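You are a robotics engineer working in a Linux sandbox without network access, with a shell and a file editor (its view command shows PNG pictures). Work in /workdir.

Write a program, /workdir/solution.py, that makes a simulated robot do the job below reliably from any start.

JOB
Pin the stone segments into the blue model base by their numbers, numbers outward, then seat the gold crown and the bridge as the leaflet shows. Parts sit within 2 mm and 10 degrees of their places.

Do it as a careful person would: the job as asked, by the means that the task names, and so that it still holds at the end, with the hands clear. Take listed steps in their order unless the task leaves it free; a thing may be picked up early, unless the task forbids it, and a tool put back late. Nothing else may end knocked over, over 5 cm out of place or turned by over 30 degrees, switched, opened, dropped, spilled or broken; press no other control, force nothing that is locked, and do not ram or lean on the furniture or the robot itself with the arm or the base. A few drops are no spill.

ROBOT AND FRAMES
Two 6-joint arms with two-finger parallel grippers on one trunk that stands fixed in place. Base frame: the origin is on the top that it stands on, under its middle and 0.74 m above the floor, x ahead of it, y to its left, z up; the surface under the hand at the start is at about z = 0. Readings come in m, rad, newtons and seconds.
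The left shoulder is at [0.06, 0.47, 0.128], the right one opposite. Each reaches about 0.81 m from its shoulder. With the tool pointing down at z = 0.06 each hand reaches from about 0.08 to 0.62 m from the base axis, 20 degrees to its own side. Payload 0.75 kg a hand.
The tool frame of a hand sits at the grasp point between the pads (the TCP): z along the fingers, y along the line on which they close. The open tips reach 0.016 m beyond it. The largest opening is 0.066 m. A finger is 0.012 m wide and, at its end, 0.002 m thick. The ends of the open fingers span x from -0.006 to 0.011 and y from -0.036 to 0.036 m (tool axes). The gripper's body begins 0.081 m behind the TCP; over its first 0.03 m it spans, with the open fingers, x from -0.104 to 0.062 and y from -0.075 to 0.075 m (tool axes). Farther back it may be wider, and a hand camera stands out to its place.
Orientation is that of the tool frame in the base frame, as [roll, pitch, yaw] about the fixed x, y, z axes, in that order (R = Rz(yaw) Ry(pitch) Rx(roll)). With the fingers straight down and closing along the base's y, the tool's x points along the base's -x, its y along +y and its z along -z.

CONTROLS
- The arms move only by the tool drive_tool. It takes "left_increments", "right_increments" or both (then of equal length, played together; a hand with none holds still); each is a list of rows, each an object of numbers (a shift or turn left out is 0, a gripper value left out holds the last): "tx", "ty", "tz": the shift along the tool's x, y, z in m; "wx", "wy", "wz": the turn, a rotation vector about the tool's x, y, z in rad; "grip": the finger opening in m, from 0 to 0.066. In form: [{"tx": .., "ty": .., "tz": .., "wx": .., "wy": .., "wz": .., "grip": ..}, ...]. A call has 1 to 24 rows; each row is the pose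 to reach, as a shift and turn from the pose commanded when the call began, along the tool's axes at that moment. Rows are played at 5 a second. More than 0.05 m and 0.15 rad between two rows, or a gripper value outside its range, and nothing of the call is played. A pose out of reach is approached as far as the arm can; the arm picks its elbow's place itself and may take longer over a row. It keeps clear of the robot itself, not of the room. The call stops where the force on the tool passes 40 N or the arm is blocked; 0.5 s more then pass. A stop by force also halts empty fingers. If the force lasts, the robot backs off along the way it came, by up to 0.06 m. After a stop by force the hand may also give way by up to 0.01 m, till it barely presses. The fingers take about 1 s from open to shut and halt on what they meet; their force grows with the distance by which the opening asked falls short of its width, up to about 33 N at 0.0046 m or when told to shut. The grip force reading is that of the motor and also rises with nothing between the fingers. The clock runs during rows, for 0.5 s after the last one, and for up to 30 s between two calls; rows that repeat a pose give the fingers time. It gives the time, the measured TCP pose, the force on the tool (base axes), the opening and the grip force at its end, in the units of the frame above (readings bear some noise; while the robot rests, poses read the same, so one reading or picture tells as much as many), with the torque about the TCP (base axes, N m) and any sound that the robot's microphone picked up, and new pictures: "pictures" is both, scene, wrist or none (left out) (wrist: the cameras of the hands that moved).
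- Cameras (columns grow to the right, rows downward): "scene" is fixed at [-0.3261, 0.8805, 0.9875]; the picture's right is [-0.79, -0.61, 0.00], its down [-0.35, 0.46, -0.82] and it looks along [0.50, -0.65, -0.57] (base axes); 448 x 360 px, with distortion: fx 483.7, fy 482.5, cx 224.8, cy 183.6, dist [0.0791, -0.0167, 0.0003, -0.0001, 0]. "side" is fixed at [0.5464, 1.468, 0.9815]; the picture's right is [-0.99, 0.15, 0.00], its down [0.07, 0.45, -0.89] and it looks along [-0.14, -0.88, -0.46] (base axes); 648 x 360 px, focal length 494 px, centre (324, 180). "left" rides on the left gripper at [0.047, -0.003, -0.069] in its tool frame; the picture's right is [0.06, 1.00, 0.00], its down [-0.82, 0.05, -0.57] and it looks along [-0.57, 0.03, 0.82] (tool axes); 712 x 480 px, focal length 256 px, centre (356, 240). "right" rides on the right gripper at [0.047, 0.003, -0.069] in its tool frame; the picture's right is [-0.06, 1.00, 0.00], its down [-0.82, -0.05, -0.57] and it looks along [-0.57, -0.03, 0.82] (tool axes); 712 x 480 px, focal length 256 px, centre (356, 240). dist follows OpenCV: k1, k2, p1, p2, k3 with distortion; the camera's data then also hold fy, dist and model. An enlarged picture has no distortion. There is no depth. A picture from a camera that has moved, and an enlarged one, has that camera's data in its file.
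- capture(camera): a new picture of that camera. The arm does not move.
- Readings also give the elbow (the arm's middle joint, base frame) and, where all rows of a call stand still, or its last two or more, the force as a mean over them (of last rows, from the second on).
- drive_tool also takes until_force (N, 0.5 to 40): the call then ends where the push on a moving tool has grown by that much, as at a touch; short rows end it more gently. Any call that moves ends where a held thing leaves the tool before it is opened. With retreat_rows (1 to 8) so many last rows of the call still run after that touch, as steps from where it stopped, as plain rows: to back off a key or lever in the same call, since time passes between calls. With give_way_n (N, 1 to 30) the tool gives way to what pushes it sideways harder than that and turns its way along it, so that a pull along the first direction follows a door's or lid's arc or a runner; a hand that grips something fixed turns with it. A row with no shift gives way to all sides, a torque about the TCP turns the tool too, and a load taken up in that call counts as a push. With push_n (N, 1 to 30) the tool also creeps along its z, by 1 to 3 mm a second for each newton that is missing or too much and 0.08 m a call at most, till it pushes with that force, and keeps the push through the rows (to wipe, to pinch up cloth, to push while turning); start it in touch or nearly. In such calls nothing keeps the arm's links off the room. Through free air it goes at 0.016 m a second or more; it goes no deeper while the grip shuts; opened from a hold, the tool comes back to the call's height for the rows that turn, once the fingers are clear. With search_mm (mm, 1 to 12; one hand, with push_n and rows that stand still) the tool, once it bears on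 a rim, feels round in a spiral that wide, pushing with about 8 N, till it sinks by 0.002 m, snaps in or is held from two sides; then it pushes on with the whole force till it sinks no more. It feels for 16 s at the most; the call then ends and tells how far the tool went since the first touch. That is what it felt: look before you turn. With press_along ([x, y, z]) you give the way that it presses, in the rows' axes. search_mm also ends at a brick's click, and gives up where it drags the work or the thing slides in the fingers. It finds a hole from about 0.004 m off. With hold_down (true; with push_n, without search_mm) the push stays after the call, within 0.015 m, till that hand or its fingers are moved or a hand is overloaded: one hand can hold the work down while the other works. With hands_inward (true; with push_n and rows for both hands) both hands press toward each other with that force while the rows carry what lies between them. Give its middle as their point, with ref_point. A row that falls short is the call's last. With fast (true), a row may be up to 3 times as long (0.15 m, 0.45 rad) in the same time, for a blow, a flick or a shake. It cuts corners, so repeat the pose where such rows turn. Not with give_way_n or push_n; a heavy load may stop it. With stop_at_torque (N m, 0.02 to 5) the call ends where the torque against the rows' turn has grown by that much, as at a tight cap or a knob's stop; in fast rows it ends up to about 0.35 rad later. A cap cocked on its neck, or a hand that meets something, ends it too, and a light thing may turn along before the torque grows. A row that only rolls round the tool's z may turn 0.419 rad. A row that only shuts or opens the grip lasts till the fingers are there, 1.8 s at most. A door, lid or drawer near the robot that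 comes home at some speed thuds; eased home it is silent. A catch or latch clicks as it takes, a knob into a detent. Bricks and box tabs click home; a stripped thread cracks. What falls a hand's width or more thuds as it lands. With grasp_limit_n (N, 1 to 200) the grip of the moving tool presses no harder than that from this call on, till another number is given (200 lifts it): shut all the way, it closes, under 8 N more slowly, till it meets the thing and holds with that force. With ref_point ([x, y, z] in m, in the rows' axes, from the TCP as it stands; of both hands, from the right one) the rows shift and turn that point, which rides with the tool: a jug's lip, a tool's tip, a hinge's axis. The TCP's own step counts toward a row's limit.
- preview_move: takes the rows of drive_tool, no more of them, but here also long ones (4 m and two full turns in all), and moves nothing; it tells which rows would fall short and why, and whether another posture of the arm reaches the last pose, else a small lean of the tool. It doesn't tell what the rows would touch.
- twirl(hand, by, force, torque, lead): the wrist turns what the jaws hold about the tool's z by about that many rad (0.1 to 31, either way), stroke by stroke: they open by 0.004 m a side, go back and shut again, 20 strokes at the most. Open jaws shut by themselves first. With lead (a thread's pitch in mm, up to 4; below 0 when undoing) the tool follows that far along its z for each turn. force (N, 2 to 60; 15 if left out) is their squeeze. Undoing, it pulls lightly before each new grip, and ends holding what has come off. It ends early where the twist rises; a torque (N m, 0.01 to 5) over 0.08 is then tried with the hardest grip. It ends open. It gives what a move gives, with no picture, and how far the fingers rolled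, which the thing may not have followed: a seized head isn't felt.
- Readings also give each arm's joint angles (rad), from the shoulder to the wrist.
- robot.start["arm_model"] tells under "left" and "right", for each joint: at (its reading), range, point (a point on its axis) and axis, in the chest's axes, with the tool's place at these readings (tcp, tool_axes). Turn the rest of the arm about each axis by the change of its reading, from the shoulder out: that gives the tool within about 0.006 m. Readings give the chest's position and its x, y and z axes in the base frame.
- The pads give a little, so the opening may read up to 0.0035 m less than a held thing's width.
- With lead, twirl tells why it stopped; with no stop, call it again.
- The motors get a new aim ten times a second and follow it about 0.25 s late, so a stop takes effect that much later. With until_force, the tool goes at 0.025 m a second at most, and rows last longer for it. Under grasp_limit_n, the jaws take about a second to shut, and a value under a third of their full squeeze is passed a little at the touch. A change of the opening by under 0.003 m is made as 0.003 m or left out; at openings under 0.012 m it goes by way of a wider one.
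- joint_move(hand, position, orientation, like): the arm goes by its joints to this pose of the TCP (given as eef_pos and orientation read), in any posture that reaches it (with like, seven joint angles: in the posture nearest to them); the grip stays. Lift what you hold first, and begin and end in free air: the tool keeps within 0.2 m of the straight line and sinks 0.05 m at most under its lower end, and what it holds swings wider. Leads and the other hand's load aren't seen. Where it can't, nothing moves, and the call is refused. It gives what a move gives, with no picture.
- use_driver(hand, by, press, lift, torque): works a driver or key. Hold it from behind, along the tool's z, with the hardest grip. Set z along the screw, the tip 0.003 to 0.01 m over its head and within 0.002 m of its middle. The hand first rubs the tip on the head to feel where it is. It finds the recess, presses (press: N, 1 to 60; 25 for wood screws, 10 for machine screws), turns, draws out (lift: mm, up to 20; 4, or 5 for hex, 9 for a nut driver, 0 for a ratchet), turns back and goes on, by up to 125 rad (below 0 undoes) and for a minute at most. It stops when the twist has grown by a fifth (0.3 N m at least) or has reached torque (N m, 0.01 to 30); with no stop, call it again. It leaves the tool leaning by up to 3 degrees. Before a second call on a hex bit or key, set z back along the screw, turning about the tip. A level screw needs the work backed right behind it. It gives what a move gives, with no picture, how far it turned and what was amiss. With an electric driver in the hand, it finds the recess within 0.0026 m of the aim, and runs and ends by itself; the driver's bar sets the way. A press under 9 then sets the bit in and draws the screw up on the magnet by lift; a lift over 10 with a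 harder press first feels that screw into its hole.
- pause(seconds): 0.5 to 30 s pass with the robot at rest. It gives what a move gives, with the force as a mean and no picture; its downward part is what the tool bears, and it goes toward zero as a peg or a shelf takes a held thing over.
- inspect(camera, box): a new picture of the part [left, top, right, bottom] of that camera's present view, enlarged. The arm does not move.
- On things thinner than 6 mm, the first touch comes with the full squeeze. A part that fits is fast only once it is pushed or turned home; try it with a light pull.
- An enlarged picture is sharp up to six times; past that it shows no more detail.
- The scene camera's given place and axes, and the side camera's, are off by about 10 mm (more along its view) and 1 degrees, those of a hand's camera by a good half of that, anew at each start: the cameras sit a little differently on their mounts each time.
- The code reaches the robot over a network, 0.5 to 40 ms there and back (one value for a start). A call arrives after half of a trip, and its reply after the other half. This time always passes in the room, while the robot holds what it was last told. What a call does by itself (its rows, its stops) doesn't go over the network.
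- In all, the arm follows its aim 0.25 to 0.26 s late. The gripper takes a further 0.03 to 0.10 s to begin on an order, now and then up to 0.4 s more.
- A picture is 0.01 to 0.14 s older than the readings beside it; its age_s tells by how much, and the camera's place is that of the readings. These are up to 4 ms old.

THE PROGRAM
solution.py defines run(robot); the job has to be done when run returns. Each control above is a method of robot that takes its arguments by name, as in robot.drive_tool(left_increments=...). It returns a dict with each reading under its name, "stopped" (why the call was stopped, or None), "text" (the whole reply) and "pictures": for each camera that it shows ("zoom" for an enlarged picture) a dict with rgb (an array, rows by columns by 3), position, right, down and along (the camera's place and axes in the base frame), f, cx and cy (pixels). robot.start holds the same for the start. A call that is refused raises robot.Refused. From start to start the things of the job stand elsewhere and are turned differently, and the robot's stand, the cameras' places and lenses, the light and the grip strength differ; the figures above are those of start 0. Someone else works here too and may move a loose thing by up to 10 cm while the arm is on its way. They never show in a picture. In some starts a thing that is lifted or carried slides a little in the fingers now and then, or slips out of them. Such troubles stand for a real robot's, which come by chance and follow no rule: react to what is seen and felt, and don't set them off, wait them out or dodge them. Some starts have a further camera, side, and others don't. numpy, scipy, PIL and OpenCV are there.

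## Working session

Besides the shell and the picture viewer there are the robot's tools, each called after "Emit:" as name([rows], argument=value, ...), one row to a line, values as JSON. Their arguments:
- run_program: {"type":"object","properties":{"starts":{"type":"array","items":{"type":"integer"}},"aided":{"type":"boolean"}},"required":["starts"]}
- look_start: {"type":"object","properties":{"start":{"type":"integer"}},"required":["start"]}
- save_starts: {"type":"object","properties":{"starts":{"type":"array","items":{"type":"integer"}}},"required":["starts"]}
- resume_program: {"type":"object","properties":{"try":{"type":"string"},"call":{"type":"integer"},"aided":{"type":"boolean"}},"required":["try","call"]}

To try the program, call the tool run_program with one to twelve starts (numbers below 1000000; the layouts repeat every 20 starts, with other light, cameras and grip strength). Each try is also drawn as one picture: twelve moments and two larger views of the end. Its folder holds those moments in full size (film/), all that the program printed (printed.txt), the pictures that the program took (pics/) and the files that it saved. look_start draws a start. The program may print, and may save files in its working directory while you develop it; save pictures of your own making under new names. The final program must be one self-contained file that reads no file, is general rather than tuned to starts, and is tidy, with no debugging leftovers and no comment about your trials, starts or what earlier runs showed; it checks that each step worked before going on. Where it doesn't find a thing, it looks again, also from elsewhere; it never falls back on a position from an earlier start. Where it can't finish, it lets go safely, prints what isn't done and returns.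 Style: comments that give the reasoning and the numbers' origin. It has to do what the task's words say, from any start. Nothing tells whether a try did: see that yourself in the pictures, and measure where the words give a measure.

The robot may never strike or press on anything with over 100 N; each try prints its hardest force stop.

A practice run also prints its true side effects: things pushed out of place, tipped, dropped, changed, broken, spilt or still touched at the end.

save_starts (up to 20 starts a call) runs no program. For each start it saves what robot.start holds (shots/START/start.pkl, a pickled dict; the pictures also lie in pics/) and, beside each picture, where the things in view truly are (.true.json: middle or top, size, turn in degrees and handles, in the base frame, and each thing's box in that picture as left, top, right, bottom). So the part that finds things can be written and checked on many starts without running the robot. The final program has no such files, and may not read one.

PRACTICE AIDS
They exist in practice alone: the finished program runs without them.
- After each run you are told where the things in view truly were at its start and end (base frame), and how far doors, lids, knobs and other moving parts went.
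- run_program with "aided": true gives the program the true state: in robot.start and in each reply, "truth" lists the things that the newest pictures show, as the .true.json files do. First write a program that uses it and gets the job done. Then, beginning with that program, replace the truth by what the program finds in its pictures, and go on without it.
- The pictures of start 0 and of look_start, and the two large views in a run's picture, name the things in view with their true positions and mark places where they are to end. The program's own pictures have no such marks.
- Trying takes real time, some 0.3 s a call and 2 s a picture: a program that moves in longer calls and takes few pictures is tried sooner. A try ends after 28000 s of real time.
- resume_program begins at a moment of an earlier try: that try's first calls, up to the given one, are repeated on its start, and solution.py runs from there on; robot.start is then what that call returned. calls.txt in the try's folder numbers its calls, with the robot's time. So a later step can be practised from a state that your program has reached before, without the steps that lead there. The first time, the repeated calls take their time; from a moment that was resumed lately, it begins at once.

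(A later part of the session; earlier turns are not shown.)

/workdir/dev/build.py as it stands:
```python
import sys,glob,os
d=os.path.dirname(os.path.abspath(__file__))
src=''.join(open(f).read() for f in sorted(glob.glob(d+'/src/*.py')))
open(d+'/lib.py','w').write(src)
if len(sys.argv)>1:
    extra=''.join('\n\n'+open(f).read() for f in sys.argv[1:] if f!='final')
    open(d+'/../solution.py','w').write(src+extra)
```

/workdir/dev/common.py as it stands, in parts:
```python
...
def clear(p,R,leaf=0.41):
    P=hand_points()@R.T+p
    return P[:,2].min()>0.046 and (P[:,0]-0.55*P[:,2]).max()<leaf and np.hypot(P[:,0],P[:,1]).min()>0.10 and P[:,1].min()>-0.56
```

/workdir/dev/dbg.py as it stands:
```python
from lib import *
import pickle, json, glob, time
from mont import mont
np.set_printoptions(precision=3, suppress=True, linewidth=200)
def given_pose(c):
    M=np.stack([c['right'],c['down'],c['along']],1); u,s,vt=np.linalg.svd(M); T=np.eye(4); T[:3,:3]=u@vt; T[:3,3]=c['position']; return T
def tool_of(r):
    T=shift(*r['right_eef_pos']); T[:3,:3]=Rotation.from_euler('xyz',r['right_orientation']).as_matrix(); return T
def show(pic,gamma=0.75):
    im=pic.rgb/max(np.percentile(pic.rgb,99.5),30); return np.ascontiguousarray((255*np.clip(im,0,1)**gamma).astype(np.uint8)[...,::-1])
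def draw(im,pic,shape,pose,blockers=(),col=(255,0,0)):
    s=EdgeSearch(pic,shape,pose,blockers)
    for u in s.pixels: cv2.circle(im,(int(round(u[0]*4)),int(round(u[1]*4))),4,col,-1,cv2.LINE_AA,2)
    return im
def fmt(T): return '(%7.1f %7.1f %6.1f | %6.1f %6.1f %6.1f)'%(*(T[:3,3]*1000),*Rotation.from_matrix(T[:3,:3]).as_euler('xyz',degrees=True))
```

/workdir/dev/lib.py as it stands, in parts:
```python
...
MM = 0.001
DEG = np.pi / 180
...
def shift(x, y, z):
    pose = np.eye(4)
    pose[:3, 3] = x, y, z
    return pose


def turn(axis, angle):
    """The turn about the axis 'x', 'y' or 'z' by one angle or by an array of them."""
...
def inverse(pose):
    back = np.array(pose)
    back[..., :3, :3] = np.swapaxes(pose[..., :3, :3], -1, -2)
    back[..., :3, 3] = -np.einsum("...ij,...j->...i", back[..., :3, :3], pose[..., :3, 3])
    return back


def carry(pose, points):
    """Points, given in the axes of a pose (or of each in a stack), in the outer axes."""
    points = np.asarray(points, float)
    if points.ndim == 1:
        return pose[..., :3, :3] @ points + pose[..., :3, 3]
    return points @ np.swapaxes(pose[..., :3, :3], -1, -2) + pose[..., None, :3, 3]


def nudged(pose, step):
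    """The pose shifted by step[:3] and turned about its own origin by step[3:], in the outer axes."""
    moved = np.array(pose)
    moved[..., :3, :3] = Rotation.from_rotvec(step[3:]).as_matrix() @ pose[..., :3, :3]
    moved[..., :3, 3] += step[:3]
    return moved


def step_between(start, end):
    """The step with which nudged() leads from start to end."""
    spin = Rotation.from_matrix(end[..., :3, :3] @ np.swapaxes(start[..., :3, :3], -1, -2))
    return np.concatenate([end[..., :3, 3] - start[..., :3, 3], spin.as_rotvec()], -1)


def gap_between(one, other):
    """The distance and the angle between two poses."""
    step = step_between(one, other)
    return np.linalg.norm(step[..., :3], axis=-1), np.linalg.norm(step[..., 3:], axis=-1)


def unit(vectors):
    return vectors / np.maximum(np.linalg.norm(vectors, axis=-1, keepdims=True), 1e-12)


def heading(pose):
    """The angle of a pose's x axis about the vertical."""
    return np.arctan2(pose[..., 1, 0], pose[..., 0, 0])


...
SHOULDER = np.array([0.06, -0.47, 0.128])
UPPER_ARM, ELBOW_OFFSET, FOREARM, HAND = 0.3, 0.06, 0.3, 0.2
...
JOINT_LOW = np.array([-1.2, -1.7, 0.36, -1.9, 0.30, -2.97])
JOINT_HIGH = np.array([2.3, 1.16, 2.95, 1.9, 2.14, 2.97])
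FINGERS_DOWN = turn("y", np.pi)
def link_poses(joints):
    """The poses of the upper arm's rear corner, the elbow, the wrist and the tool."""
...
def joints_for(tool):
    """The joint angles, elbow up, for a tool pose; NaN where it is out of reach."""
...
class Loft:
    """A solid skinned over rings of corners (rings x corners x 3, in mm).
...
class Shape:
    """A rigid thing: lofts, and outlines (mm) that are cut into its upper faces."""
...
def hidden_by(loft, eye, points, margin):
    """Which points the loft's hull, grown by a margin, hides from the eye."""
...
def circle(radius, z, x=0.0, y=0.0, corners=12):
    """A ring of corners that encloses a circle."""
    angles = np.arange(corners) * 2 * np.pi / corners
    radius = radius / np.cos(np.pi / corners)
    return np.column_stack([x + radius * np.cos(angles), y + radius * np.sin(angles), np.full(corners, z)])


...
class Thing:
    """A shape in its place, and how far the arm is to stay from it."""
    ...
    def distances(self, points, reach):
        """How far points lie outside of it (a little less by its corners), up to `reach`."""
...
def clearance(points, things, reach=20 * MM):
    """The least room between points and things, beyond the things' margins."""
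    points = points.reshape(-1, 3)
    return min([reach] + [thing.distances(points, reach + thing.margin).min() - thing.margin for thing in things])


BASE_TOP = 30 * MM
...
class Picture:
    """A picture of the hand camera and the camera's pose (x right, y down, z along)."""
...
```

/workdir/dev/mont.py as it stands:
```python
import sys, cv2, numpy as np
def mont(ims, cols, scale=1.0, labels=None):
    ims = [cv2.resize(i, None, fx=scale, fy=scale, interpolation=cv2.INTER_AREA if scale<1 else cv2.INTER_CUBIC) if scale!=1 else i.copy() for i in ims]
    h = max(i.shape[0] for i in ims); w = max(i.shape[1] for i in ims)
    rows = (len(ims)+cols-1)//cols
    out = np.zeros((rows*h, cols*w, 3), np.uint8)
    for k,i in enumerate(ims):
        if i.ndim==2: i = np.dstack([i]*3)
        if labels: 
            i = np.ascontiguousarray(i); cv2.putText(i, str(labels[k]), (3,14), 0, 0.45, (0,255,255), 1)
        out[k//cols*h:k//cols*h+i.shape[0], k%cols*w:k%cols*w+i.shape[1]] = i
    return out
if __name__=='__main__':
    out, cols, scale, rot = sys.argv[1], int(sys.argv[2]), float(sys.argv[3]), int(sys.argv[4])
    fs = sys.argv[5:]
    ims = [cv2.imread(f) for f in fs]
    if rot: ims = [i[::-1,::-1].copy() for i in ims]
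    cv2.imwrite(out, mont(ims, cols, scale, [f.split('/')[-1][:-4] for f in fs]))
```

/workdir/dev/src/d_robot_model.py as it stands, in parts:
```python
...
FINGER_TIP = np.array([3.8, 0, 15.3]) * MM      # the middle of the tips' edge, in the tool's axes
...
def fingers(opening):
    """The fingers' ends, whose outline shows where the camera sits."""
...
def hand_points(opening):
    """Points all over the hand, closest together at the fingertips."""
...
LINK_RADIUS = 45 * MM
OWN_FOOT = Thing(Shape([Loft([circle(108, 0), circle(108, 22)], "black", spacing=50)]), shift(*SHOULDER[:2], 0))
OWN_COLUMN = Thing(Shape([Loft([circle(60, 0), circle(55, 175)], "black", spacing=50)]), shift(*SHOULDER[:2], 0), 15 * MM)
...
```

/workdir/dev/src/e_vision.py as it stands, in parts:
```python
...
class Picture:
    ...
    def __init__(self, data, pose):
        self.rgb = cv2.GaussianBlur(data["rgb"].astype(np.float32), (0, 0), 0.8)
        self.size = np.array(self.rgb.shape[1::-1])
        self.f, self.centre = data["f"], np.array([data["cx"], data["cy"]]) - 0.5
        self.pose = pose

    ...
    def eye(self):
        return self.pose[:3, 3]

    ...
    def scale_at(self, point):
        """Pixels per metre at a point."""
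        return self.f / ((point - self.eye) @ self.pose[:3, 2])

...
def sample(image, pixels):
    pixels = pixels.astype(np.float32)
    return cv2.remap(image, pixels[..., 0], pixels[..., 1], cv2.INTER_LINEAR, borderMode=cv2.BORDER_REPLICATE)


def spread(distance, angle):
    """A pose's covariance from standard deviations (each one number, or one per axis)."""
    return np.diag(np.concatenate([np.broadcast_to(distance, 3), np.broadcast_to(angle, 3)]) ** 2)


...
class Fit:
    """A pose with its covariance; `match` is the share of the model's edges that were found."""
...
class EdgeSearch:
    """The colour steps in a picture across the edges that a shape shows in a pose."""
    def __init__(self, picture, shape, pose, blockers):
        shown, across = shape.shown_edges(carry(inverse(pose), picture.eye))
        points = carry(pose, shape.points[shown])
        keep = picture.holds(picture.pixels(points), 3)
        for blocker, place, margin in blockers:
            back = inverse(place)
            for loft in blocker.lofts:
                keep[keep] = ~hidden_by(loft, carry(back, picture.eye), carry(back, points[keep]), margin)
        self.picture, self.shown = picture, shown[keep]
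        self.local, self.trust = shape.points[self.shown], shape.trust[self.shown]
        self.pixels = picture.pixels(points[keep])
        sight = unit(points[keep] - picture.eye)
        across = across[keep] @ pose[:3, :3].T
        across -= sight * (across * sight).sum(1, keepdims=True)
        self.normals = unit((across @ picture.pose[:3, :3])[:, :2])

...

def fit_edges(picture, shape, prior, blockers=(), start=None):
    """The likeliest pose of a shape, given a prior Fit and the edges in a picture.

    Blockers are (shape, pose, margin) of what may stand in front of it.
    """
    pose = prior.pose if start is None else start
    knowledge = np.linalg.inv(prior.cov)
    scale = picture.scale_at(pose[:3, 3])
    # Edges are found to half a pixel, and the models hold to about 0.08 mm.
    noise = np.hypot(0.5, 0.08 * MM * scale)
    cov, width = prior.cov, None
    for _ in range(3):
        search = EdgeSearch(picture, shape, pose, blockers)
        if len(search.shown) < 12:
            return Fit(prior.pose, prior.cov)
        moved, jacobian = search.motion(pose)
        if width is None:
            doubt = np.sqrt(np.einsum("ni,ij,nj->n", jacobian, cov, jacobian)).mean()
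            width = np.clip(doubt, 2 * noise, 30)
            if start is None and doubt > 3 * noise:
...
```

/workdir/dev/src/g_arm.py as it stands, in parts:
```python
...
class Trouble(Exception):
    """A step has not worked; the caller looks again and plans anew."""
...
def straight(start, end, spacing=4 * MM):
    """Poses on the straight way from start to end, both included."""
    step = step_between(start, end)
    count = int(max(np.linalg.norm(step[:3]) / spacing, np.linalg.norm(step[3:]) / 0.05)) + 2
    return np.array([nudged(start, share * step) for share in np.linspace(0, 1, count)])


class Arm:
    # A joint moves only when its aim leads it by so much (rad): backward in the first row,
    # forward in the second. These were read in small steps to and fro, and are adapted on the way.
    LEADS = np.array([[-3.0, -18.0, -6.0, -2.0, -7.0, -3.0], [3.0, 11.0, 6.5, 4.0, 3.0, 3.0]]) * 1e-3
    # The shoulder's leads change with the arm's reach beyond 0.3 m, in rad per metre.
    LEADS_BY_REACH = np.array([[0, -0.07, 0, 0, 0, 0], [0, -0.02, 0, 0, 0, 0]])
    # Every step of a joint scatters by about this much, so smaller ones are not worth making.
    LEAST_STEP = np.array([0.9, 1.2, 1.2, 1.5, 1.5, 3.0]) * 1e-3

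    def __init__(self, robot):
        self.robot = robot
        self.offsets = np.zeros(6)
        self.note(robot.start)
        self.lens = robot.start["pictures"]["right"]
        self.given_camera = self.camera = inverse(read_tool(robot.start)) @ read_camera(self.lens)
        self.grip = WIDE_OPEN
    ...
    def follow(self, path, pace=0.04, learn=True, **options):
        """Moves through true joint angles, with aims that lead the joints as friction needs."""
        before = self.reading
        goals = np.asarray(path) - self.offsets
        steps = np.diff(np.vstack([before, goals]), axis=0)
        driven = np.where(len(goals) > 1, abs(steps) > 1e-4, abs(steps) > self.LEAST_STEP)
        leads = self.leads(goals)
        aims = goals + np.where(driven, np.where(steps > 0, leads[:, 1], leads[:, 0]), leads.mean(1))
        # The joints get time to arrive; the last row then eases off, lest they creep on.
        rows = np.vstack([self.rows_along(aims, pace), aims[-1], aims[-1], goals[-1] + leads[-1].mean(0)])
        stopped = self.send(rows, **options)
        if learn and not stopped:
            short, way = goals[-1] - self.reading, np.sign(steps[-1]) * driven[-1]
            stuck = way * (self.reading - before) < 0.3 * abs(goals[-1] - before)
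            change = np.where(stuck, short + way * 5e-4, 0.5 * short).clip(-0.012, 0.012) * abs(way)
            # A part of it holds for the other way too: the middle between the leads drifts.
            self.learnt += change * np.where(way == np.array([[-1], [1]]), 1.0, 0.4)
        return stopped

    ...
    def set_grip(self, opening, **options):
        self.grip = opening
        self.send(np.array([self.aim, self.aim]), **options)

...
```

View /tmp/m.png

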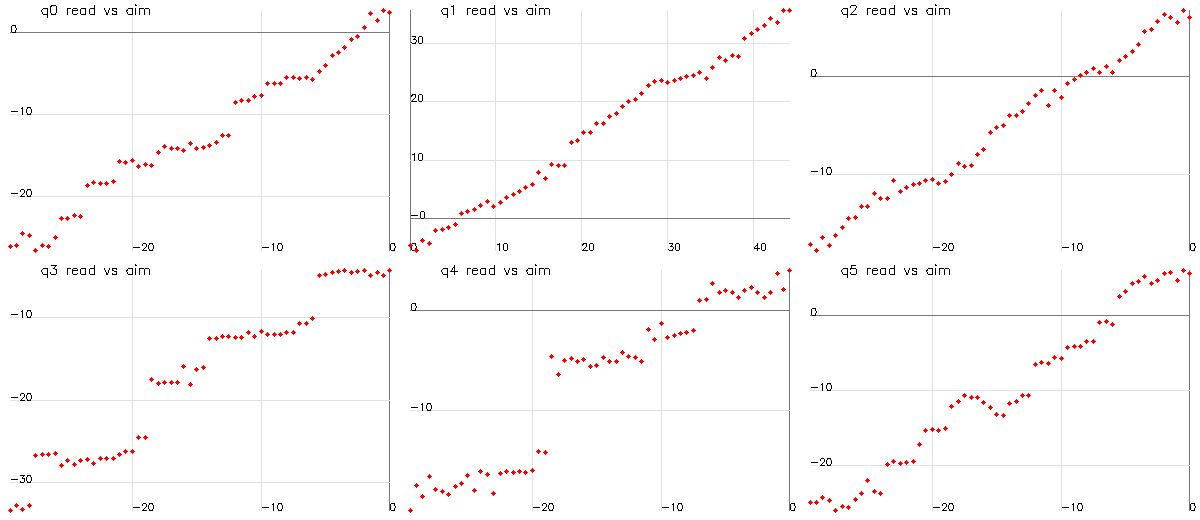

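```bash
cd /workdir/dev
python3 - <<'E'
s=open('src/g_arm.py').read()
s=s.replace('''            short, way = goals[-1] - self.reading, np.sign(steps[-1]) * driven[-1]
            stuck = way * (self.reading - before) < 0.3 * abs(goals[-1] - before)
            change = np.where(stuck, short + way * 5e-4, 0.5 * short).clip(-0.012, 0.012) * abs(way)
''','''            way = np.sign(steps[-1]) * driven[-1]
            change = (0.4 * (goals[-1] - self.reading) * abs(way)).clip(-0.006, 0.006)
''').replace("1.0, 0.4)","1.0, 0.7)").replace("np.array([0.9, 1.2, 1.2, 1.5, 1.5, 3.0])","np.array([0.8, 1.0, 1.0, 1.2, 1.2, 2.0])")
s=s.replace("[[-3.0, -18.0, -6.0, -2.0, -7.0, -3.0], [3.0, 11.0, 6.5, 4.0, 3.0, 3.0]]","[[-3.0, -18.0, -6.5, -2.5, -6.0, -3.5], [3.0, 11.0, 6.5, 2.5, 5.0, 3.5]]")
open('src/g_arm.py','w').write(s)
s=open('src/d_robot_model.py').read()
a=s.index("OWN_FOOT =")
s=s[:a]+'''FOOT_RADIUS = 108 * MM
# The margins are those from which preview_move lets the hand pass.
OWN_PARTS = [
    Thing(Shape([Loft([circle(FOOT_RADIUS / MM - 3, z, corners=16) for z in (0, 22)], "black", spacing=50)]),
          shift(*SHOULDER[:2], 0), 7 * MM),
    Thing(Shape([Loft([circle(60, 0), circle(55, 175)], "black", spacing=50)]), shift(*SHOULDER[:2], 0), 22 * MM),
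    Thing(Shape([Loft([circle(46, 0), circle(46, 45)], "black", spacing=50),
                 Loft([circle(36, 45), circle(32, 110), circle(32, 600, x=-150)], "black", spacing=50)]),
          np.eye(4), 4 * MM)]
'''
open('src/d_robot_model.py','w').write(s)
E
cat > src/f_colours.py <<'E'


# ---------------------------------------------------------------------------
# Colours, told apart by their tint against the table's, which cancels the light's cast
# ---------------------------------------------------------------------------

def tints(rgb):
    """The logarithms of red over green and of blue over green."""
    logs = np.log(rgb + 4)
    return np.stack([logs[..., 0] - logs[..., 1], logs[..., 2] - logs[..., 1]], -1)


def outline_mask(picture, points, grow=0):
    """The pixels within the convex outline of points."""
    mask = np.zeros(picture.size[::-1], np.uint8)
    outline = cv2.convexHull(np.clip(picture.pixels(points) * 8, -1e5, 1e5).round().astype(np.int32))
    cv2.fillConvexPoly(mask, outline, 1, shift=3)
    if grow:
        cv2.polylines(mask, [outline], True, 1, int(2 * grow), shift=3)
    return mask > 0


def regions(mask, least=1):
    """The pixels (column, row) of each connected region of a mask, the largest first."""
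    count, labels, stats, _ = cv2.connectedComponentsWithStats(mask.astype(np.uint8))
    found = []
    for label in sorted(range(1, count), key=lambda i: -stats[i, 4]):
        left, top, width, height, area = stats[label]
        if area >= least:
            found.append(np.argwhere(labels[top:top + height, left:left + width] == label)[:, ::-1] + (left, top))
    return found


def all_pixels(picture):
    return np.stack(np.meshgrid(*map(np.arange, picture.size)), -1)


def opened(mask, size=3):
    return cv2.morphologyEx(mask.astype(np.uint8), cv2.MORPH_OPEN, np.ones((size, size), np.uint8)) > 0
E
cat > src/h_room.py <<'E'


# ---------------------------------------------------------------------------
# Moving about without touching anything
# ---------------------------------------------------------------------------

def orientations(yaws, pitches, rolls):
    """Every orientation of a hand that points down, turned and leant by the given angles."""
    yaw, pitch, roll = np.array(list(product(yaws, pitches, rolls))).T
    return turn("z", yaw) @ turn("y", pitch) @ turn("x", roll) @ FINGERS_DOWN


def within_limits(joints):
    return ((joints > JOINT_LOW) & (joints < JOINT_HIGH)).all(-1)


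def bearing(point):
    """The direction in which a point lies from the shoulder."""
    return np.arctan2(point[1] - SHOULDER[1], point[0] - SHOULDER[0])


class Mover:
    """Plans and makes the arm's free moves among the known things."""

    CRUISE_HEIGHT = 62 * MM     # a finished model is 54 mm tall, and nothing loose is taller

    def __init__(self, arm):
        self.arm = arm
        self.wall = SHOULDER[1] - FOOT_RADIUS   # until it is seen: the arm's foot stands clear of it
        self.leaflets = []
        self.things = []
        self.load = np.zeros((0, 3))            # the corners of what the hand holds, in its axes
        self.refused = np.zeros((0, 6))         # postures that the robot would not take

    def possible(self, joints):
        """Which postures keep the joints in range and the links off the wall."""
        links = np.stack([pose[..., 1, 3] for pose in link_poses(joints)[:3]])
        fresh = (abs(joints[..., None, :] - self.refused).max(-1) > 0.15).all(-1)
        return within_limits(joints) & (links.min(0) > self.wall + LINK_RADIUS) & fresh

    def room(self, joints, opening, ignore=(), load=None):
        """The least room (m) that the hand and its load have in any of these postures."""
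        joints = np.atleast_2d(joints)
        if not self.possible(joints).all():
            return -1.0
        corner, _, _, tool = link_poses(joints)
        points = carry(tool, np.vstack([hand_points(round(opening, 3)), self.load if load is None else load]))
        along = (corner[:, :3, 3] - SHOULDER)[:, None] / UPPER_ARM
        beside = points - SHOULDER - along * ((points - SHOULDER) * along).sum(-1, keepdims=True).clip(0, UPPER_ARM)
        things = [thing for thing in OWN_PARTS + self.leaflets + self.things if thing not in ignore]
        return min(clearance(points, things), points[..., 1].min() - self.wall - 8 * MM,
                   np.linalg.norm(beside, axis=-1).min() - LINK_RADIUS - 10 * MM)

    def lowest(self, pose):
        return carry(pose, np.vstack([hand_points(round(self.arm.grip, 3)), self.load]))[..., 2].min()

    def ways_to(self, goal):
        """Paths of joint angles: up, across and down, ever higher and farther round."""
        here = self.arm.pose
        for extra, detour in product((0, 0.025, 0.06, 0.11), (0, 0.5, 1)):
            up, down = (joints_for(straight(pose, shift(0, 0, extra + max(self.CRUISE_HEIGHT - self.lowest(pose), 0)) @ pose, 0.01))
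                        for pose in (here, goal))
            up, down = (path[np.isfinite(path).all(1).cumprod() > 0] for path in (up, down))
            via = (up[-1] + down[-1]) / 2
            via[1:5] += detour * (HUB_JOINTS - via)[1:5]
            across = [np.linspace(a, b, 3 + int(abs(b - a).max() / 0.06))[1:] for a, b in ((up[-1], via), (via, down[-1]))]
            floor = min(self.lowest(link_poses(path[-1])[3]) for path in (up, down))
            if self.lowest(link_poses(np.vstack(across))[3]) > min(floor, self.CRUISE_HEIGHT) - 4 * MM:
                path = np.vstack([up, *across, down[::-1]])
                yield path[1:][abs(np.diff(path, axis=0)).max(1) > 1e-6]

    def travel(self, goal):
        """Takes the hand to a pose by a way that has room, or no less room than its ends."""
        arm = self.arm
        ends = min(self.room(joints, arm.grip) for joints in (arm.joints, joints_for(goal)))
        for path in self.ways_to(goal):
            # The first few postures only lead away from where the hand is already.
            if self.room(path[min(2, len(path) - 1):], arm.grip) >= np.clip(ends - 1.5 * MM, -3 * MM, 10 * MM):
                stopped = arm.follow(path)
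                if stopped or gap_between(arm.pose, goal)[0] > 15 * MM:
                    self.refused = np.vstack([self.refused, path[-1]])
                    raise Trouble(f"the arm did not arrive: {stopped}")
                return
        raise Trouble("there is no clear way")

    def viewpoints(self, point, sight, distance):
        """Hand poses from which the camera sees a point, as nearly as may be along `sight`."""
        arm = self.arm
        poses = orientations(bearing(point) + np.linspace(-2.9, 2.9, 25), np.arange(-0.9, 0.8, 0.15), (-0.45, 0, 0.45))
        # The point may show anywhere from straight ahead of the camera to between the open fingers.
        aside, farther = np.array(list(product((0.1, 0.3, 0.5), (0, 0.02, 0.05, 0.09)))).T
        lines = np.column_stack([-np.sin(aside), 0 * aside, np.cos(aside)])
        places = arm.camera[:3, 3] + lines * (distance + farther)[:, None]
        poses = np.repeat(poses[:, None], len(lines), 1)
        poses[..., :3, 3] = point - np.einsum("nmij,mj->nmi", poses[..., :3, :3], places)
        sights = np.einsum("nmij,mj->nmi", poses[..., :3, :3], lines)
        joints = joints_for(poses)
        cost = (np.arccos(np.clip(sights @ unit(np.asarray(sight, float)), -1, 1)) + 5 * farther
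                + 0.05 * abs(joints - arm.joints).sum(-1) + 0.15 * (1 + poses[..., 2, 2]))
        usable = self.possible(joints)
        for pose in poses[usable][np.argsort(cost[usable])[:1500]]:
            if self.lowest(pose) > 22 * MM and self.room(joints_for(pose), arm.grip) > 8 * MM:
                yield pose

    def look_from(self, point, sight, distance, subject=None):
        """Moves the camera to see a point, with no other thing in between."""
        others = [thing for thing in self.things + self.leaflets + OWN_PARTS
                  if thing is not subject and thing.distances(point[None], 1.0)[0] > 0]
        failures = 0
        for pose in self.viewpoints(point, sight, distance):
            line = np.linspace(point, (pose @ self.arm.camera)[:3, 3], 40)[3:]
            if all(thing.distances(line, 10 * MM).min() > 3 * MM for thing in others):
                try:
                    return self.travel(pose)
                except Trouble:
                    failures += 1
                    if failures > 4:
                        break
        raise Trouble("there is no place to look from")


def sight_line(azimuth, slant):
    """The direction of a look toward an azimuth, `slant` off straight down."""
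    return np.array([np.cos(azimuth) * np.sin(slant), np.sin(azimuth) * np.sin(slant), -np.cos(slant)])


HUB_JOINTS = joints_for(shift(0.3, -0.27, 0.17) @ turn("z", 0.7) @ FINGERS_DOWN)
E
cat > src/i_calibration.py <<'E'


# ---------------------------------------------------------------------------
# Calibration: where the camera and the fingers truly are
# ---------------------------------------------------------------------------

def whitened(step, cov):
    return np.linalg.solve(np.linalg.cholesky(cov), step)


def seen_from(pose, fit):
    """A fit in the axes of a pose."""
    back = inverse(pose)
    spin = np.kron(np.eye(2), back[:3, :3])
    return Fit(back @ fit.pose, spin @ fit.cov @ spin.T, fit.match, fit.count)


def calibrate(arm, finger_views, base_views, base):
    """Finds the joints' offsets, the camera's mount and the base's pose.

    The views are Fits in the camera's axes, those of the base with the joints' readings.
    Constant offsets explain the readings' errors to about 0.3 mm and 0.15 degrees.
    Returns the base's pose and each view's misfit.
    """
    def unpack(x):
        return np.r_[0, x[:5]], nudged(arm.given_camera, x[5:11]), shift(*x[11:13], BASE_TOP) @ turn("z", x[13])

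    def misfits(x):
        offsets, camera, place = unpack(x)
        # The stated errors: joints some degrees in all, the camera about 6 mm and 0.6 degrees.
        rows = [x[:5] / (2 * DEG), x[5:8] / (5 * MM), x[8:11] / (0.5 * DEG)]
        rows += [whitened(step_between(inverse(camera), fit.pose), fit.cov + spread(0.15 * MM, 0.1 * DEG))
                 for fit in finger_views]
        rows += [whitened(step_between(inverse(link_poses(reading + offsets)[3] @ camera) @ place, fit.pose),
                          fit.cov + spread(0.3 * MM, 0.15 * DEG)) for reading, fit in base_views]
        return np.concatenate(rows)

    guess = np.r_[arm.offsets[1:], step_between(arm.given_camera, arm.camera), base[:2, 3], heading(base)]
    found = least_squares(misfits, guess, x_scale=0.003, loss="soft_l1", f_scale=2.0)
    arm.offsets, arm.camera, base = unpack(found.x)
    return base, np.linalg.norm(found.fun[11 + 6 * len(finger_views):].reshape(-1, 6), axis=1)


def find_fingers(arm):
    """The hand's pose in the camera's axes, from the fingers' outline; None if it is not clear."""
    shape = fingers(round(arm.opening, 4))
    around = np.concatenate([shape.corners + (x, y, 0) for x, y in product((-0.012, 0.012), repeat=2)])
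    picture = arm.look(carry(arm.pose, around[around[:, 2] > 0]))
    picture.pose = arm.camera
    dark = (picture.rgb.max(2) < 0.45 * np.percentile(picture.rgb.max(2), 70)).astype(np.float32)
    # The camera may sit a centimetre off, so the search starts where the fingers cover most that is dark.
    starts = [shift(x, y, 0) for x, y in product(np.arange(-15, 15.1, 1.5) * MM, repeat=2)]
    rim = EdgeSearch(picture, shape, np.eye(4), ())
    inward = -rim.normals * 1.2 * MM * picture.scale_at(FINGER_TIP)
    pixels = np.array([picture.pixels(carry(start, rim.local)) for start in starts])
    cover = (sample(dark, pixels + inward) - sample(dark, pixels - inward)) @ rim.trust
    start = starts[np.argmax(cover)]
    fit = fit_edges(picture, shape, Fit(start, spread((3 * MM, 2 * MM, 5 * MM), 0.5 * DEG)))
    fit = fit_edges(picture, shape, Fit(fit.pose, spread(6 * MM, 2 * DEG)), start=fit.pose, width=3)
    return seen_from(picture.pose, fit) if fit.match > 0.75 else None
E
python3 - <<'E'
s=open('src/e_vision.py').read()
s=s.replace("def fit_edges(picture, shape, prior, blockers=(), start=None):","def fit_edges(picture, shape, prior, blockers=(), start=None, width=None):")
s=s.replace("    cov, width = prior.cov, None\n","    cov = prior.cov\n")
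s=s.replace("    Blockers are (shape, pose, margin) of what may stand in front of it.\n","    Blockers are the Things that may stand in front of it. The search begins at `start`\n    and so many pixels wide, if these are given; else as the prior tells.\n")
s=s.replace('''        for blocker, place, margin in blockers:
            back = inverse(place)
            for loft in blocker.lofts:
                keep[keep] = ~hidden_by(loft, carry(back, picture.eye), carry(back, points[keep]), margin)
''','''        for blocker in blockers:
            back = inverse(blocker.pose)
            for loft in blocker.shape.lofts:
                keep[keep] = ~hidden_by(loft, carry(back, picture.eye), carry(back, points[keep]), 0.5 * MM)
''')
open('src/e_vision.py','w').write(s)
E
cat > x5.py <<'E'
import pickle
def pack(p,**kw): return dict(rgb=p.raw,f=p.f,cx=p.centre[0]+.5,cy=p.centre[1]+.5,reading=p.reading,opening=p.opening,**kw)
def run(robot):
    np.set_printoptions(precision=2, suppress=True, linewidth=200)
    A=Arm(robot); M=Mover(A); log=[]
    _look=A.look
    def look(points=None):
        p=_look(points); log.append(pack(p,kind=kind)); return p
    A.look=look
    kind='start'; A.look()
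    M.travel(shift(0.27,-0.27,0.27)@turn('y',0.15)@FINGERS_DOWN)
    kind='over'; A.look()
    M.travel(shift(0.22,-0.22,0.2)@turn('z',0.3)@turn('y',0.5)@FINGERS_DOWN)
    kind='over2'; A.look()
    kind='fing'
    for g in (0.02,0.044):
        A.set_grip(g); f=find_fingers(A)
        print(A.opening, f and (round(f.match,2), step_between(A.given_camera,inverse(f.pose))*[1e3,1e3,1e3,57.3,57.3,57.3]))
    pickle.dump(dict(log=log,given=A.given_camera,truth=robot.start['truth']),open('log.pkl','wb'))
E
sed -i 's/^        self.rgb = cv2.GaussianBlur(data\["rgb"\]/        self.raw = data["rgb"]\n&/' src/e_vision.py
python3 build.py x5.py; python3 -c "import lib; print(lib.HUB_JOINTS)"
```

```text
[ 6.94738276e-01 -1.34686319e-01  1.91821631e+00  6.59233177e-19
  1.35806266e+00 -5.26172380e-03]
```

Emit:
run_program(starts=[5,10,12], aided=true)

```text
start 5: the program ran to its end; ended at 8 s after 9 calls; force stops 0; side effects: none; picture: runs/013_start5/film.png
truly, at the start (base frame, m): blue model base middle [0.206, -0.202, 0.015], turned 97.0 degrees; molar segment middle [0.026, -0.278, 0.004], turned -58.0 degrees; crown die middle [0.351, -0.209, 0.005], turned 80.0 degrees; three-tooth segment middle [0.057, -0.082, 0.018], turned 123.0 degrees; left incisor segment middle [0.079, -0.127, 0.018], turned 172.0 degrees; right incisor segment middle [0.323, -0.319, 0.018], turned -18.0 degrees; canine segment middle [0.378, -0.332, 0.018], turned 178.0 degrees; premolar die middle [0.296, -0.244, 0.003], turned 4.0 degrees; gap segment middle [0.316, -0.4, 0.005], turned -67.0 degrees; bridge die middle [0.353, -0.262, 0.005], turned -161.0 degrees; porcelain bridge middle [0.342, -0.092, 0.026], turned -75.0 degrees; incisal pin middle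 [0.39, 0.512, 0.049], turned -90.0 degrees; leaflet middle [0.558, 0.375, 0.133], turned -90.0 degrees; post rack middle [0.389, 0.56, 0.012], turned -90.0 degrees; green upper model middle [0.293, 0.505, 0.014], turned -90.0 degrees; die rack middle [0.219, -0.395, 0.009], turned -90.0 degrees
truly, at the end (base frame, m): blue model base middle [0.206, -0.202, 0.015], turned 97.0 degrees; molar segment middle [0.026, -0.278, 0.004], turned -58.0 degrees; crown die middle [0.351, -0.209, 0.005], turned 80.0 degrees; three-tooth segment middle [0.057, -0.082, 0.018], turned 123.0 degrees; left incisor segment middle [0.079, -0.127, 0.018], turned 172.0 degrees; right incisor segment middle [0.323, -0.319, 0.018], turned -18.0 degrees; canine segment middle [0.378, -0.332, 0.018], turned 178.0 degrees; premolar die middle [0.296, -0.244, 0.003], turned 4.0 degrees; gap segment middle [0.316, -0.4, 0.005], turned -67.0 degrees; bridge die middle [0.353, -0.262, 0.005], turned -161.0 degrees; porcelain bridge middle [0.342, -0.092, 0.026], turned -75.0 degrees; incisal pin middle [0.39, 0.512, 0.049], turned -90.0 degrees; die rack middle [0.219, -0.035, 0.009], turned -90.0 degrees; leaflet middle [0.558, 0.375, 0.133], turned -90.0 degrees; die rack middle [0.219, -0.395, 0.009], turned -90.0 degrees; crown stand middle [0.336, -0.071, 0.013], turned -75.0 degrees
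0.0194 (np.float64(1.0), array([10.13, -1.37,  1.92,  0.21, -0.17, -0.3 ]))
0.0436 (np.float64(1.0), array([10.24, -1.6 ,  1.66,  0.17, -0.13, -0.48]))

start 10: the program ran to its end; ended at 7 s after 9 calls; force stops 0; side effects: none; picture: runs/013_start10/film.png
truly, at the start (base frame, m): blue model base middle [0.317, -0.189, 0.015], turned 87.0 degrees; molar segment middle [0.16, -0.291, 0.004], turned -72.0 degrees; crown die middle [0.391, -0.34, 0.005], turned 98.0 degrees; three-tooth segment middle [0.155, 0.062, 0.018], turned -123.0 degrees; left incisor segment middle [0.145, 0.004, 0.018], turned 37.0 degrees; right incisor segment middle [0.227, -0.252, 0.018], turned 56.0 degrees; canine segment middle [0.102, -0.306, 0.018], turned -50.0 degrees; premolar die middle [0.318, 0.035, 0.003], turned 77.0 degrees; gap segment middle [0.279, -0.39, 0.004], turned -109.0 degrees; bridge die middle [0.197, -0.204, 0.005], turned -160.0 degrees; gold crown middle [0.331, -0.015, 0.026], turned -84.0 degrees; porcelain bridge middle [0.336, -0.064, 0.026], turned -84.0 degrees; incisal pin middle [0.39, 0.512, 0.049], turned -90.0 degrees; post rack middle [0.389, 0.56, 0.012], turned -90.0 degrees; green upper model middle [0.293, 0.505, 0.014], turned -90.0 degrees; leaflet middle [0.558, 0.375, 0.133], turned -90.0 degrees
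truly, at the end (base frame, m): blue model base middle [0.317, -0.189, 0.015], turned 87.0 degrees; molar segment middle [0.16, -0.291, 0.004], turned -72.0 degrees; crown die middle [0.391, -0.34, 0.005], turned 98.0 degrees; three-tooth segment middle [0.155, 0.062, 0.018], turned -123.0 degrees; left incisor segment middle [0.145, 0.004, 0.018], turned 37.0 degrees; right incisor segment middle [0.227, -0.252, 0.018], turned 56.0 degrees; canine segment middle [0.102, -0.306, 0.018], turned -50.0 degrees; premolar die middle [0.318, 0.035, 0.003], turned 77.0 degrees; gap segment middle [0.279, -0.39, 0.004], turned -109.0 degrees; bridge die middle [0.197, -0.204, 0.005], turned -160.0 degrees; porcelain bridge middle [0.336, -0.064, 0.026], turned -84.0 degrees; incisal pin middle [0.39, 0.512, 0.049], turned -90.0 degrees; post rack middle [0.389, 0.56, 0.012], turned -90.0 degrees; green upper model middle [0.293, 0.505, 0.014], turned -90.0 degrees; leaflet middle [0.558, 0.375, 0.133], turned -90.0 degrees; articulator frame middle [0.257, 0.375, 0.011], turned -90.0 degrees
0.0198 (np.float64(0.96), array([-7.68, -5.83,  1.11,  1.2 ,  0.11,  0.29]))
0.0439 (np.float64(0.99), array([-7.86, -7.67,  1.25,  0.18,  0.17, -0.21]))

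start 12: the program ran to its end; ended at 7 s after 9 calls; force stops 0; side effects: none; picture: runs/013_start12/film.png
truly, at the start (base frame, m): blue model base middle [0.249, -0.21, 0.015], turned -90.0 degrees; molar segment middle [0.286, -0.294, 0.004], turned -100.0 degrees; crown die middle [0.297, -0.383, 0.005], turned 111.0 degrees; three-tooth segment middle [0.085, 0.014, 0.018], turned 45.0 degrees; left incisor segment middle [0.022, -0.173, 0.018], turned 82.0 degrees; right incisor segment middle [0.15, -0.296, 0.018], turned 165.0 degrees; canine segment middle [0.28, -0.331, 0.018], turned 104.0 degrees; premolar die middle [0.464, -0.093, 0.003], turned -175.0 degrees; gap segment middle [0.099, -0.306, 0.005], turned -26.0 degrees; bridge die middle [0.35, -0.247, 0.005], turned 26.0 degrees; gold crown middle [0.314, 0.027, 0.026], turned -82.0 degrees; porcelain bridge middle [0.321, -0.022, 0.026], turned -82.0 degrees; incisal pin middle [0.39, 0.512, 0.049], turned -90.0 degrees; post rack middle [0.389, 0.56, 0.012], turned -90.0 degrees; green upper model middle [0.293, 0.505, 0.014], turned -90.0 degrees; leaflet middle [0.558, 0.375, 0.133], turned -90.0 degrees
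truly, at the end (base frame, m): blue model base middle [0.249, -0.21, 0.015], turned -90.0 degrees; molar segment middle [0.286, -0.294, 0.004], turned -100.0 degrees; crown die middle [0.297, -0.383, 0.005], turned 111.0 degrees; three-tooth segment middle [0.085, 0.014, 0.018], turned 45.0 degrees; left incisor segment middle [0.022, -0.173, 0.018], turned 82.0 degrees; right incisor segment middle [0.15, -0.296, 0.018], turned 165.0 degrees; canine segment middle [0.28, -0.331, 0.018], turned 104.0 degrees; premolar die middle [0.464, -0.093, 0.003], turned -175.0 degrees; gap segment middle [0.099, -0.306, 0.005], turned -26.0 degrees; bridge die middle [0.35, -0.247, 0.005], turned 26.0 degrees; gold crown middle [0.314, 0.027, 0.026], turned -82.0 degrees; porcelain bridge middle [0.321, -0.022, 0.026], turned -82.0 degrees; incisal pin middle [0.39, 0.512, 0.049], turned -90.0 degrees; post rack middle [0.389, 0.56, 0.012], turned -90.0 degrees; green upper model middle [0.293, 0.505, 0.014], turned -90.0 degrees; leaflet middle [0.558, 0.375, 0.133], turned -90.0 degrees
0.0202 (np.float64(0.99), array([-1.49, -2.33,  5.32, -0.26,  0.79,  0.05]))
0.0444 None
```

```bash
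cd /workdir/dev; cat >> dbg.py <<'E'
def load_run(pat):
    D=pickle.load(open(sorted(glob.glob(f'/workdir/runs/{pat}/log.pkl'))[-1],'rb')); return D
def pic_of(l,D,offsets=None,camera=None):
    offsets=D.get('offsets',np.zeros(6)) if offsets is None else offsets; camera=D.get('camera',D['given']) if camera is None else camera
    p=Picture(l,link_poses(l['reading']+offsets)[3]@camera); p.reading=l['reading']; p.opening=l['opening']; p.hand=link_poses(l['reading']+offsets)[3]; return p
E
cat > /tmp/a.py <<'E'
import sys; sys.path.insert(0,'/workdir/dev')
from dbg import *
ims=[]
for s in (5,10,12):
    D=load_run(f'013_start{s}')
    for l in D['log']:
        if l['kind']!='start': ims.append(l['rgb'][::-1,::-1,::-1].copy())
cv2.imwrite('/tmp/m.png',mont(ims,4,0.55))
E
python3 /tmp/a.py
```

```text
(no output)
```

View /tmp/m.png

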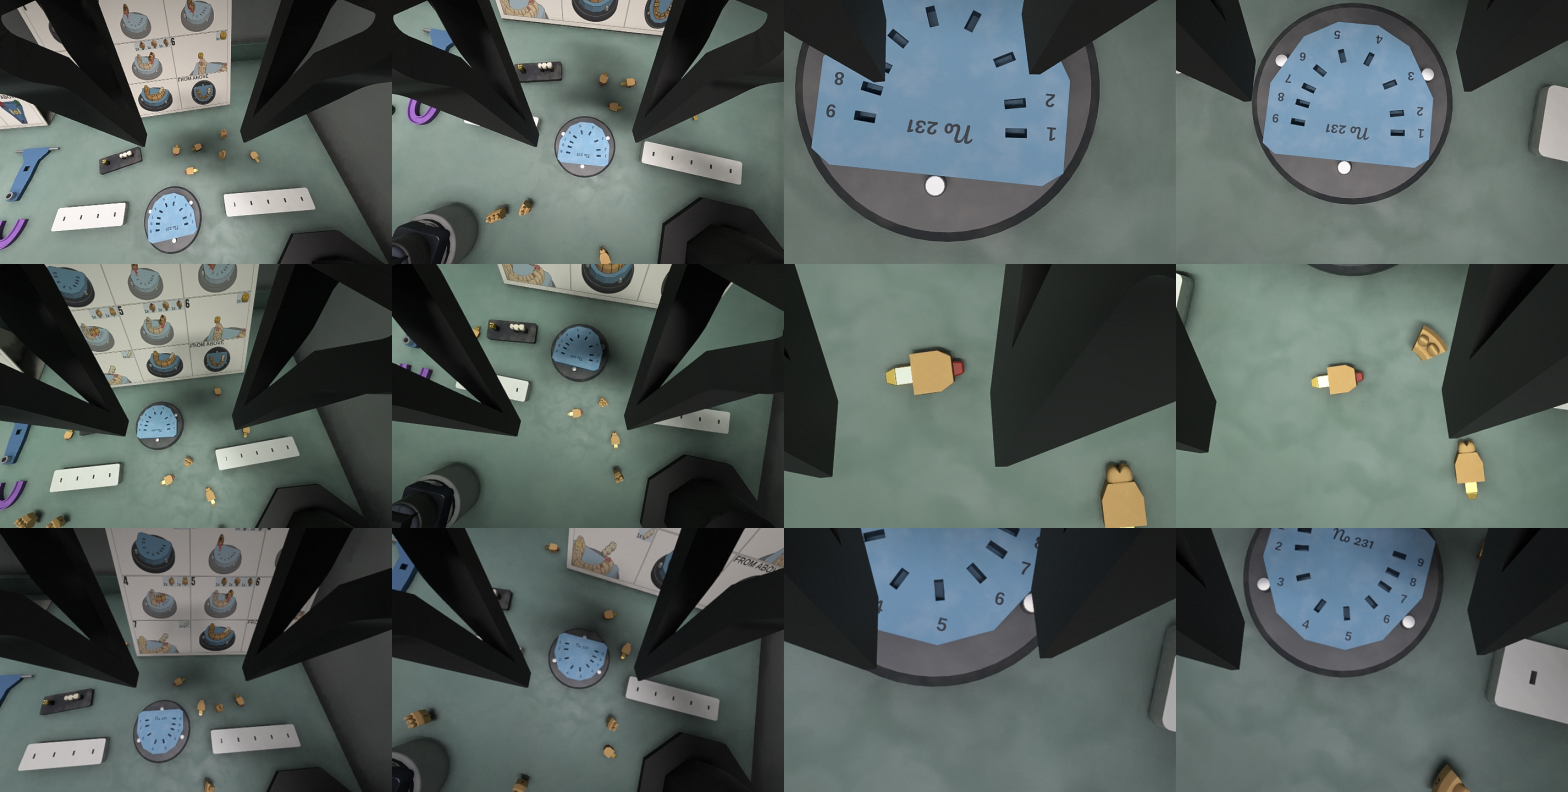

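```bash
cd /workdir/dev; cat > /tmp/a.py <<'E'
import sys; sys.path.insert(0,'/workdir/dev')
from dbg import *
V=pickle.load(open('views.pkl','rb'))
ims=[show(Picture(c,np.eye(4)),.6)[::-1,::-1] for c in V[(9,'base')][1::4]+V[(10,'stand')][1::2]+V[(16,'rack1')]]
cv2.imwrite('/tmp/m.png',mont(ims,3,0.65))
E
python3 /tmp/a.py
```

```text
(no output)
```

View /tmp/m.png

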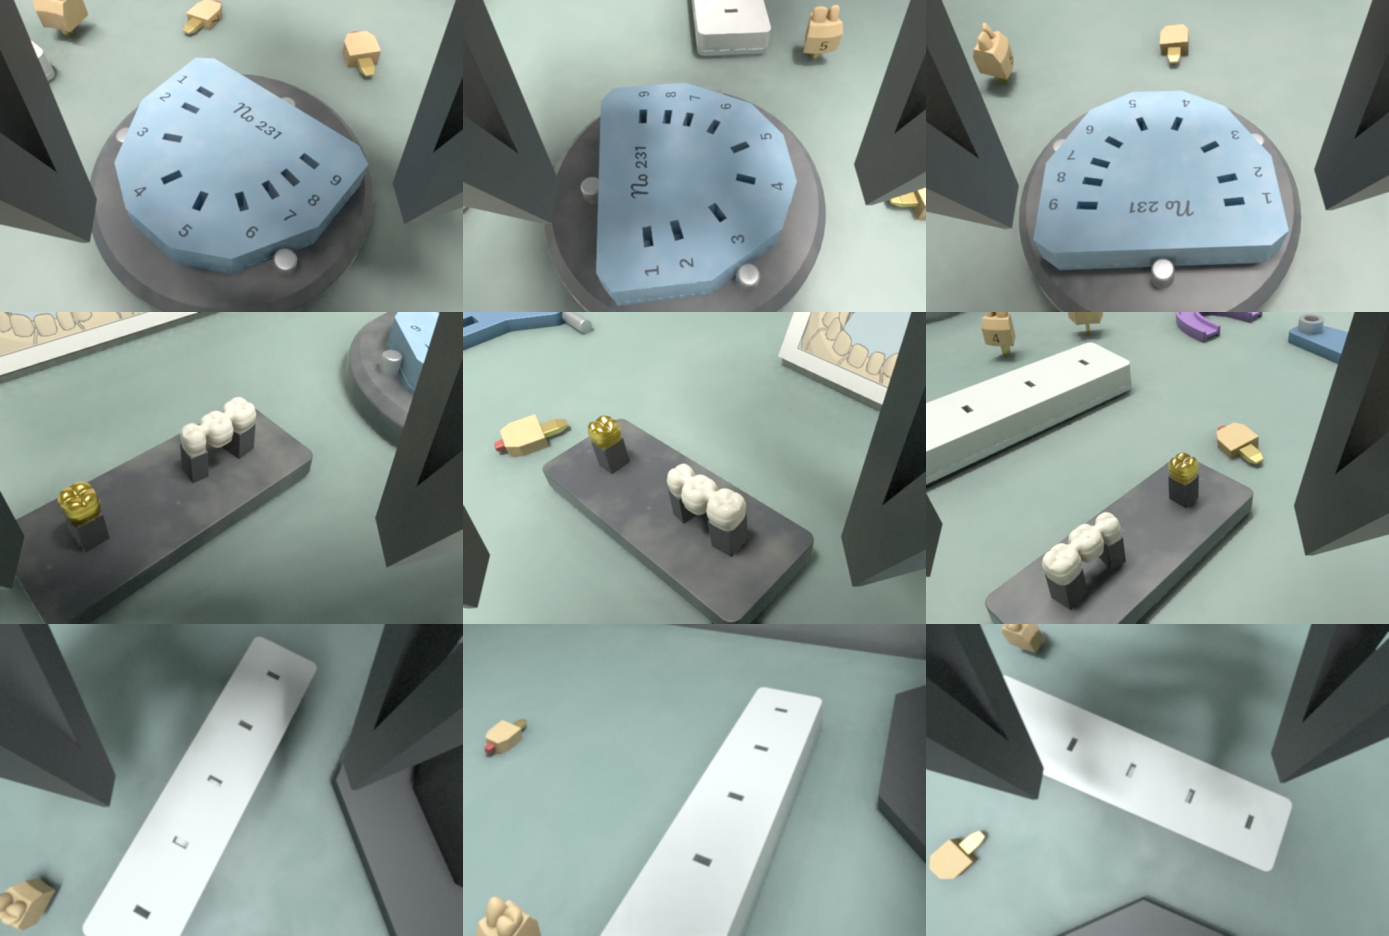

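```bash
cd /workdir/dev; cat > /tmp/a.py <<'E'
import sys; sys.path.insert(0,'/workdir/dev')
from dbg import *
V=pickle.load(open('views.pkl','rb'))
def plot(rgbs,title):
    im=np.full((420,520,3),255,np.uint8)
    R=np.concatenate([cv2.GaussianBlur(r.astype(np.float32),(0,0),.8)[::3,::3].reshape(-1,3) for r in rgbs]); R=R[R.max(1)>30]; t=tints(R)
    H,xe,ye=np.histogram2d(t[:,0],t[:,1],bins=100,range=((-.5,-.05),(-.3,.3))); i,j=np.unravel_index(cv2.GaussianBlur(H,(0,0),2).argmax(),H.shape); t0=np.array([xe[i],ye[j]])
    t=t-t0
    x=((t[:,0]+.5)*250).astype(int); y=((0.6-t[:,1])*200).astype(int); k=(x>=0)&(x<519)&(y>=0)&(y<419)
    for a in np.arange(-.4,1.6,.2): cv2.line(im,(int((a+.5)*250),0),(int((a+.5)*250),420),(220,220,220)); cv2.putText(im,'%.1f'%a,(int((a+.5)*250),410),0,.35,(0,0,0))
    for a in np.arange(-1.4,.6,.2): cv2.line(im,(0,int((.6-a)*200)),(520,int((.6-a)*200)),(220,220,220)); cv2.putText(im,'%.1f'%a,(0,int((.6-a)*200)),0,.35,(0,0,0))
    im[y[k],x[k]]=R[k][:,::-1].clip(0,225); cv2.putText(im,title+' %.2f %.2f'%tuple(t0),(40,14),0,.5,(0,0,0)); return im
ims=[plot([l['rgb'] for l in load_run(f'013_start{s}')['log'][1:]],str(s)) for s in (5,10,12)]
ims+=[plot([c['rgb'] for k in ks for c in V[k]],str(ks[0])) for ks in ([(9,'crown die'),(9,'left incisor segment')],[(10,'gold crown'),(10,'porcelain bridge')],[(16,'molar segment'),(16,'rack1')])]
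cv2.imwrite('/tmp/m.png',mont(ims,3))
E
python3 /tmp/a.py
```

```text
(no output)
```

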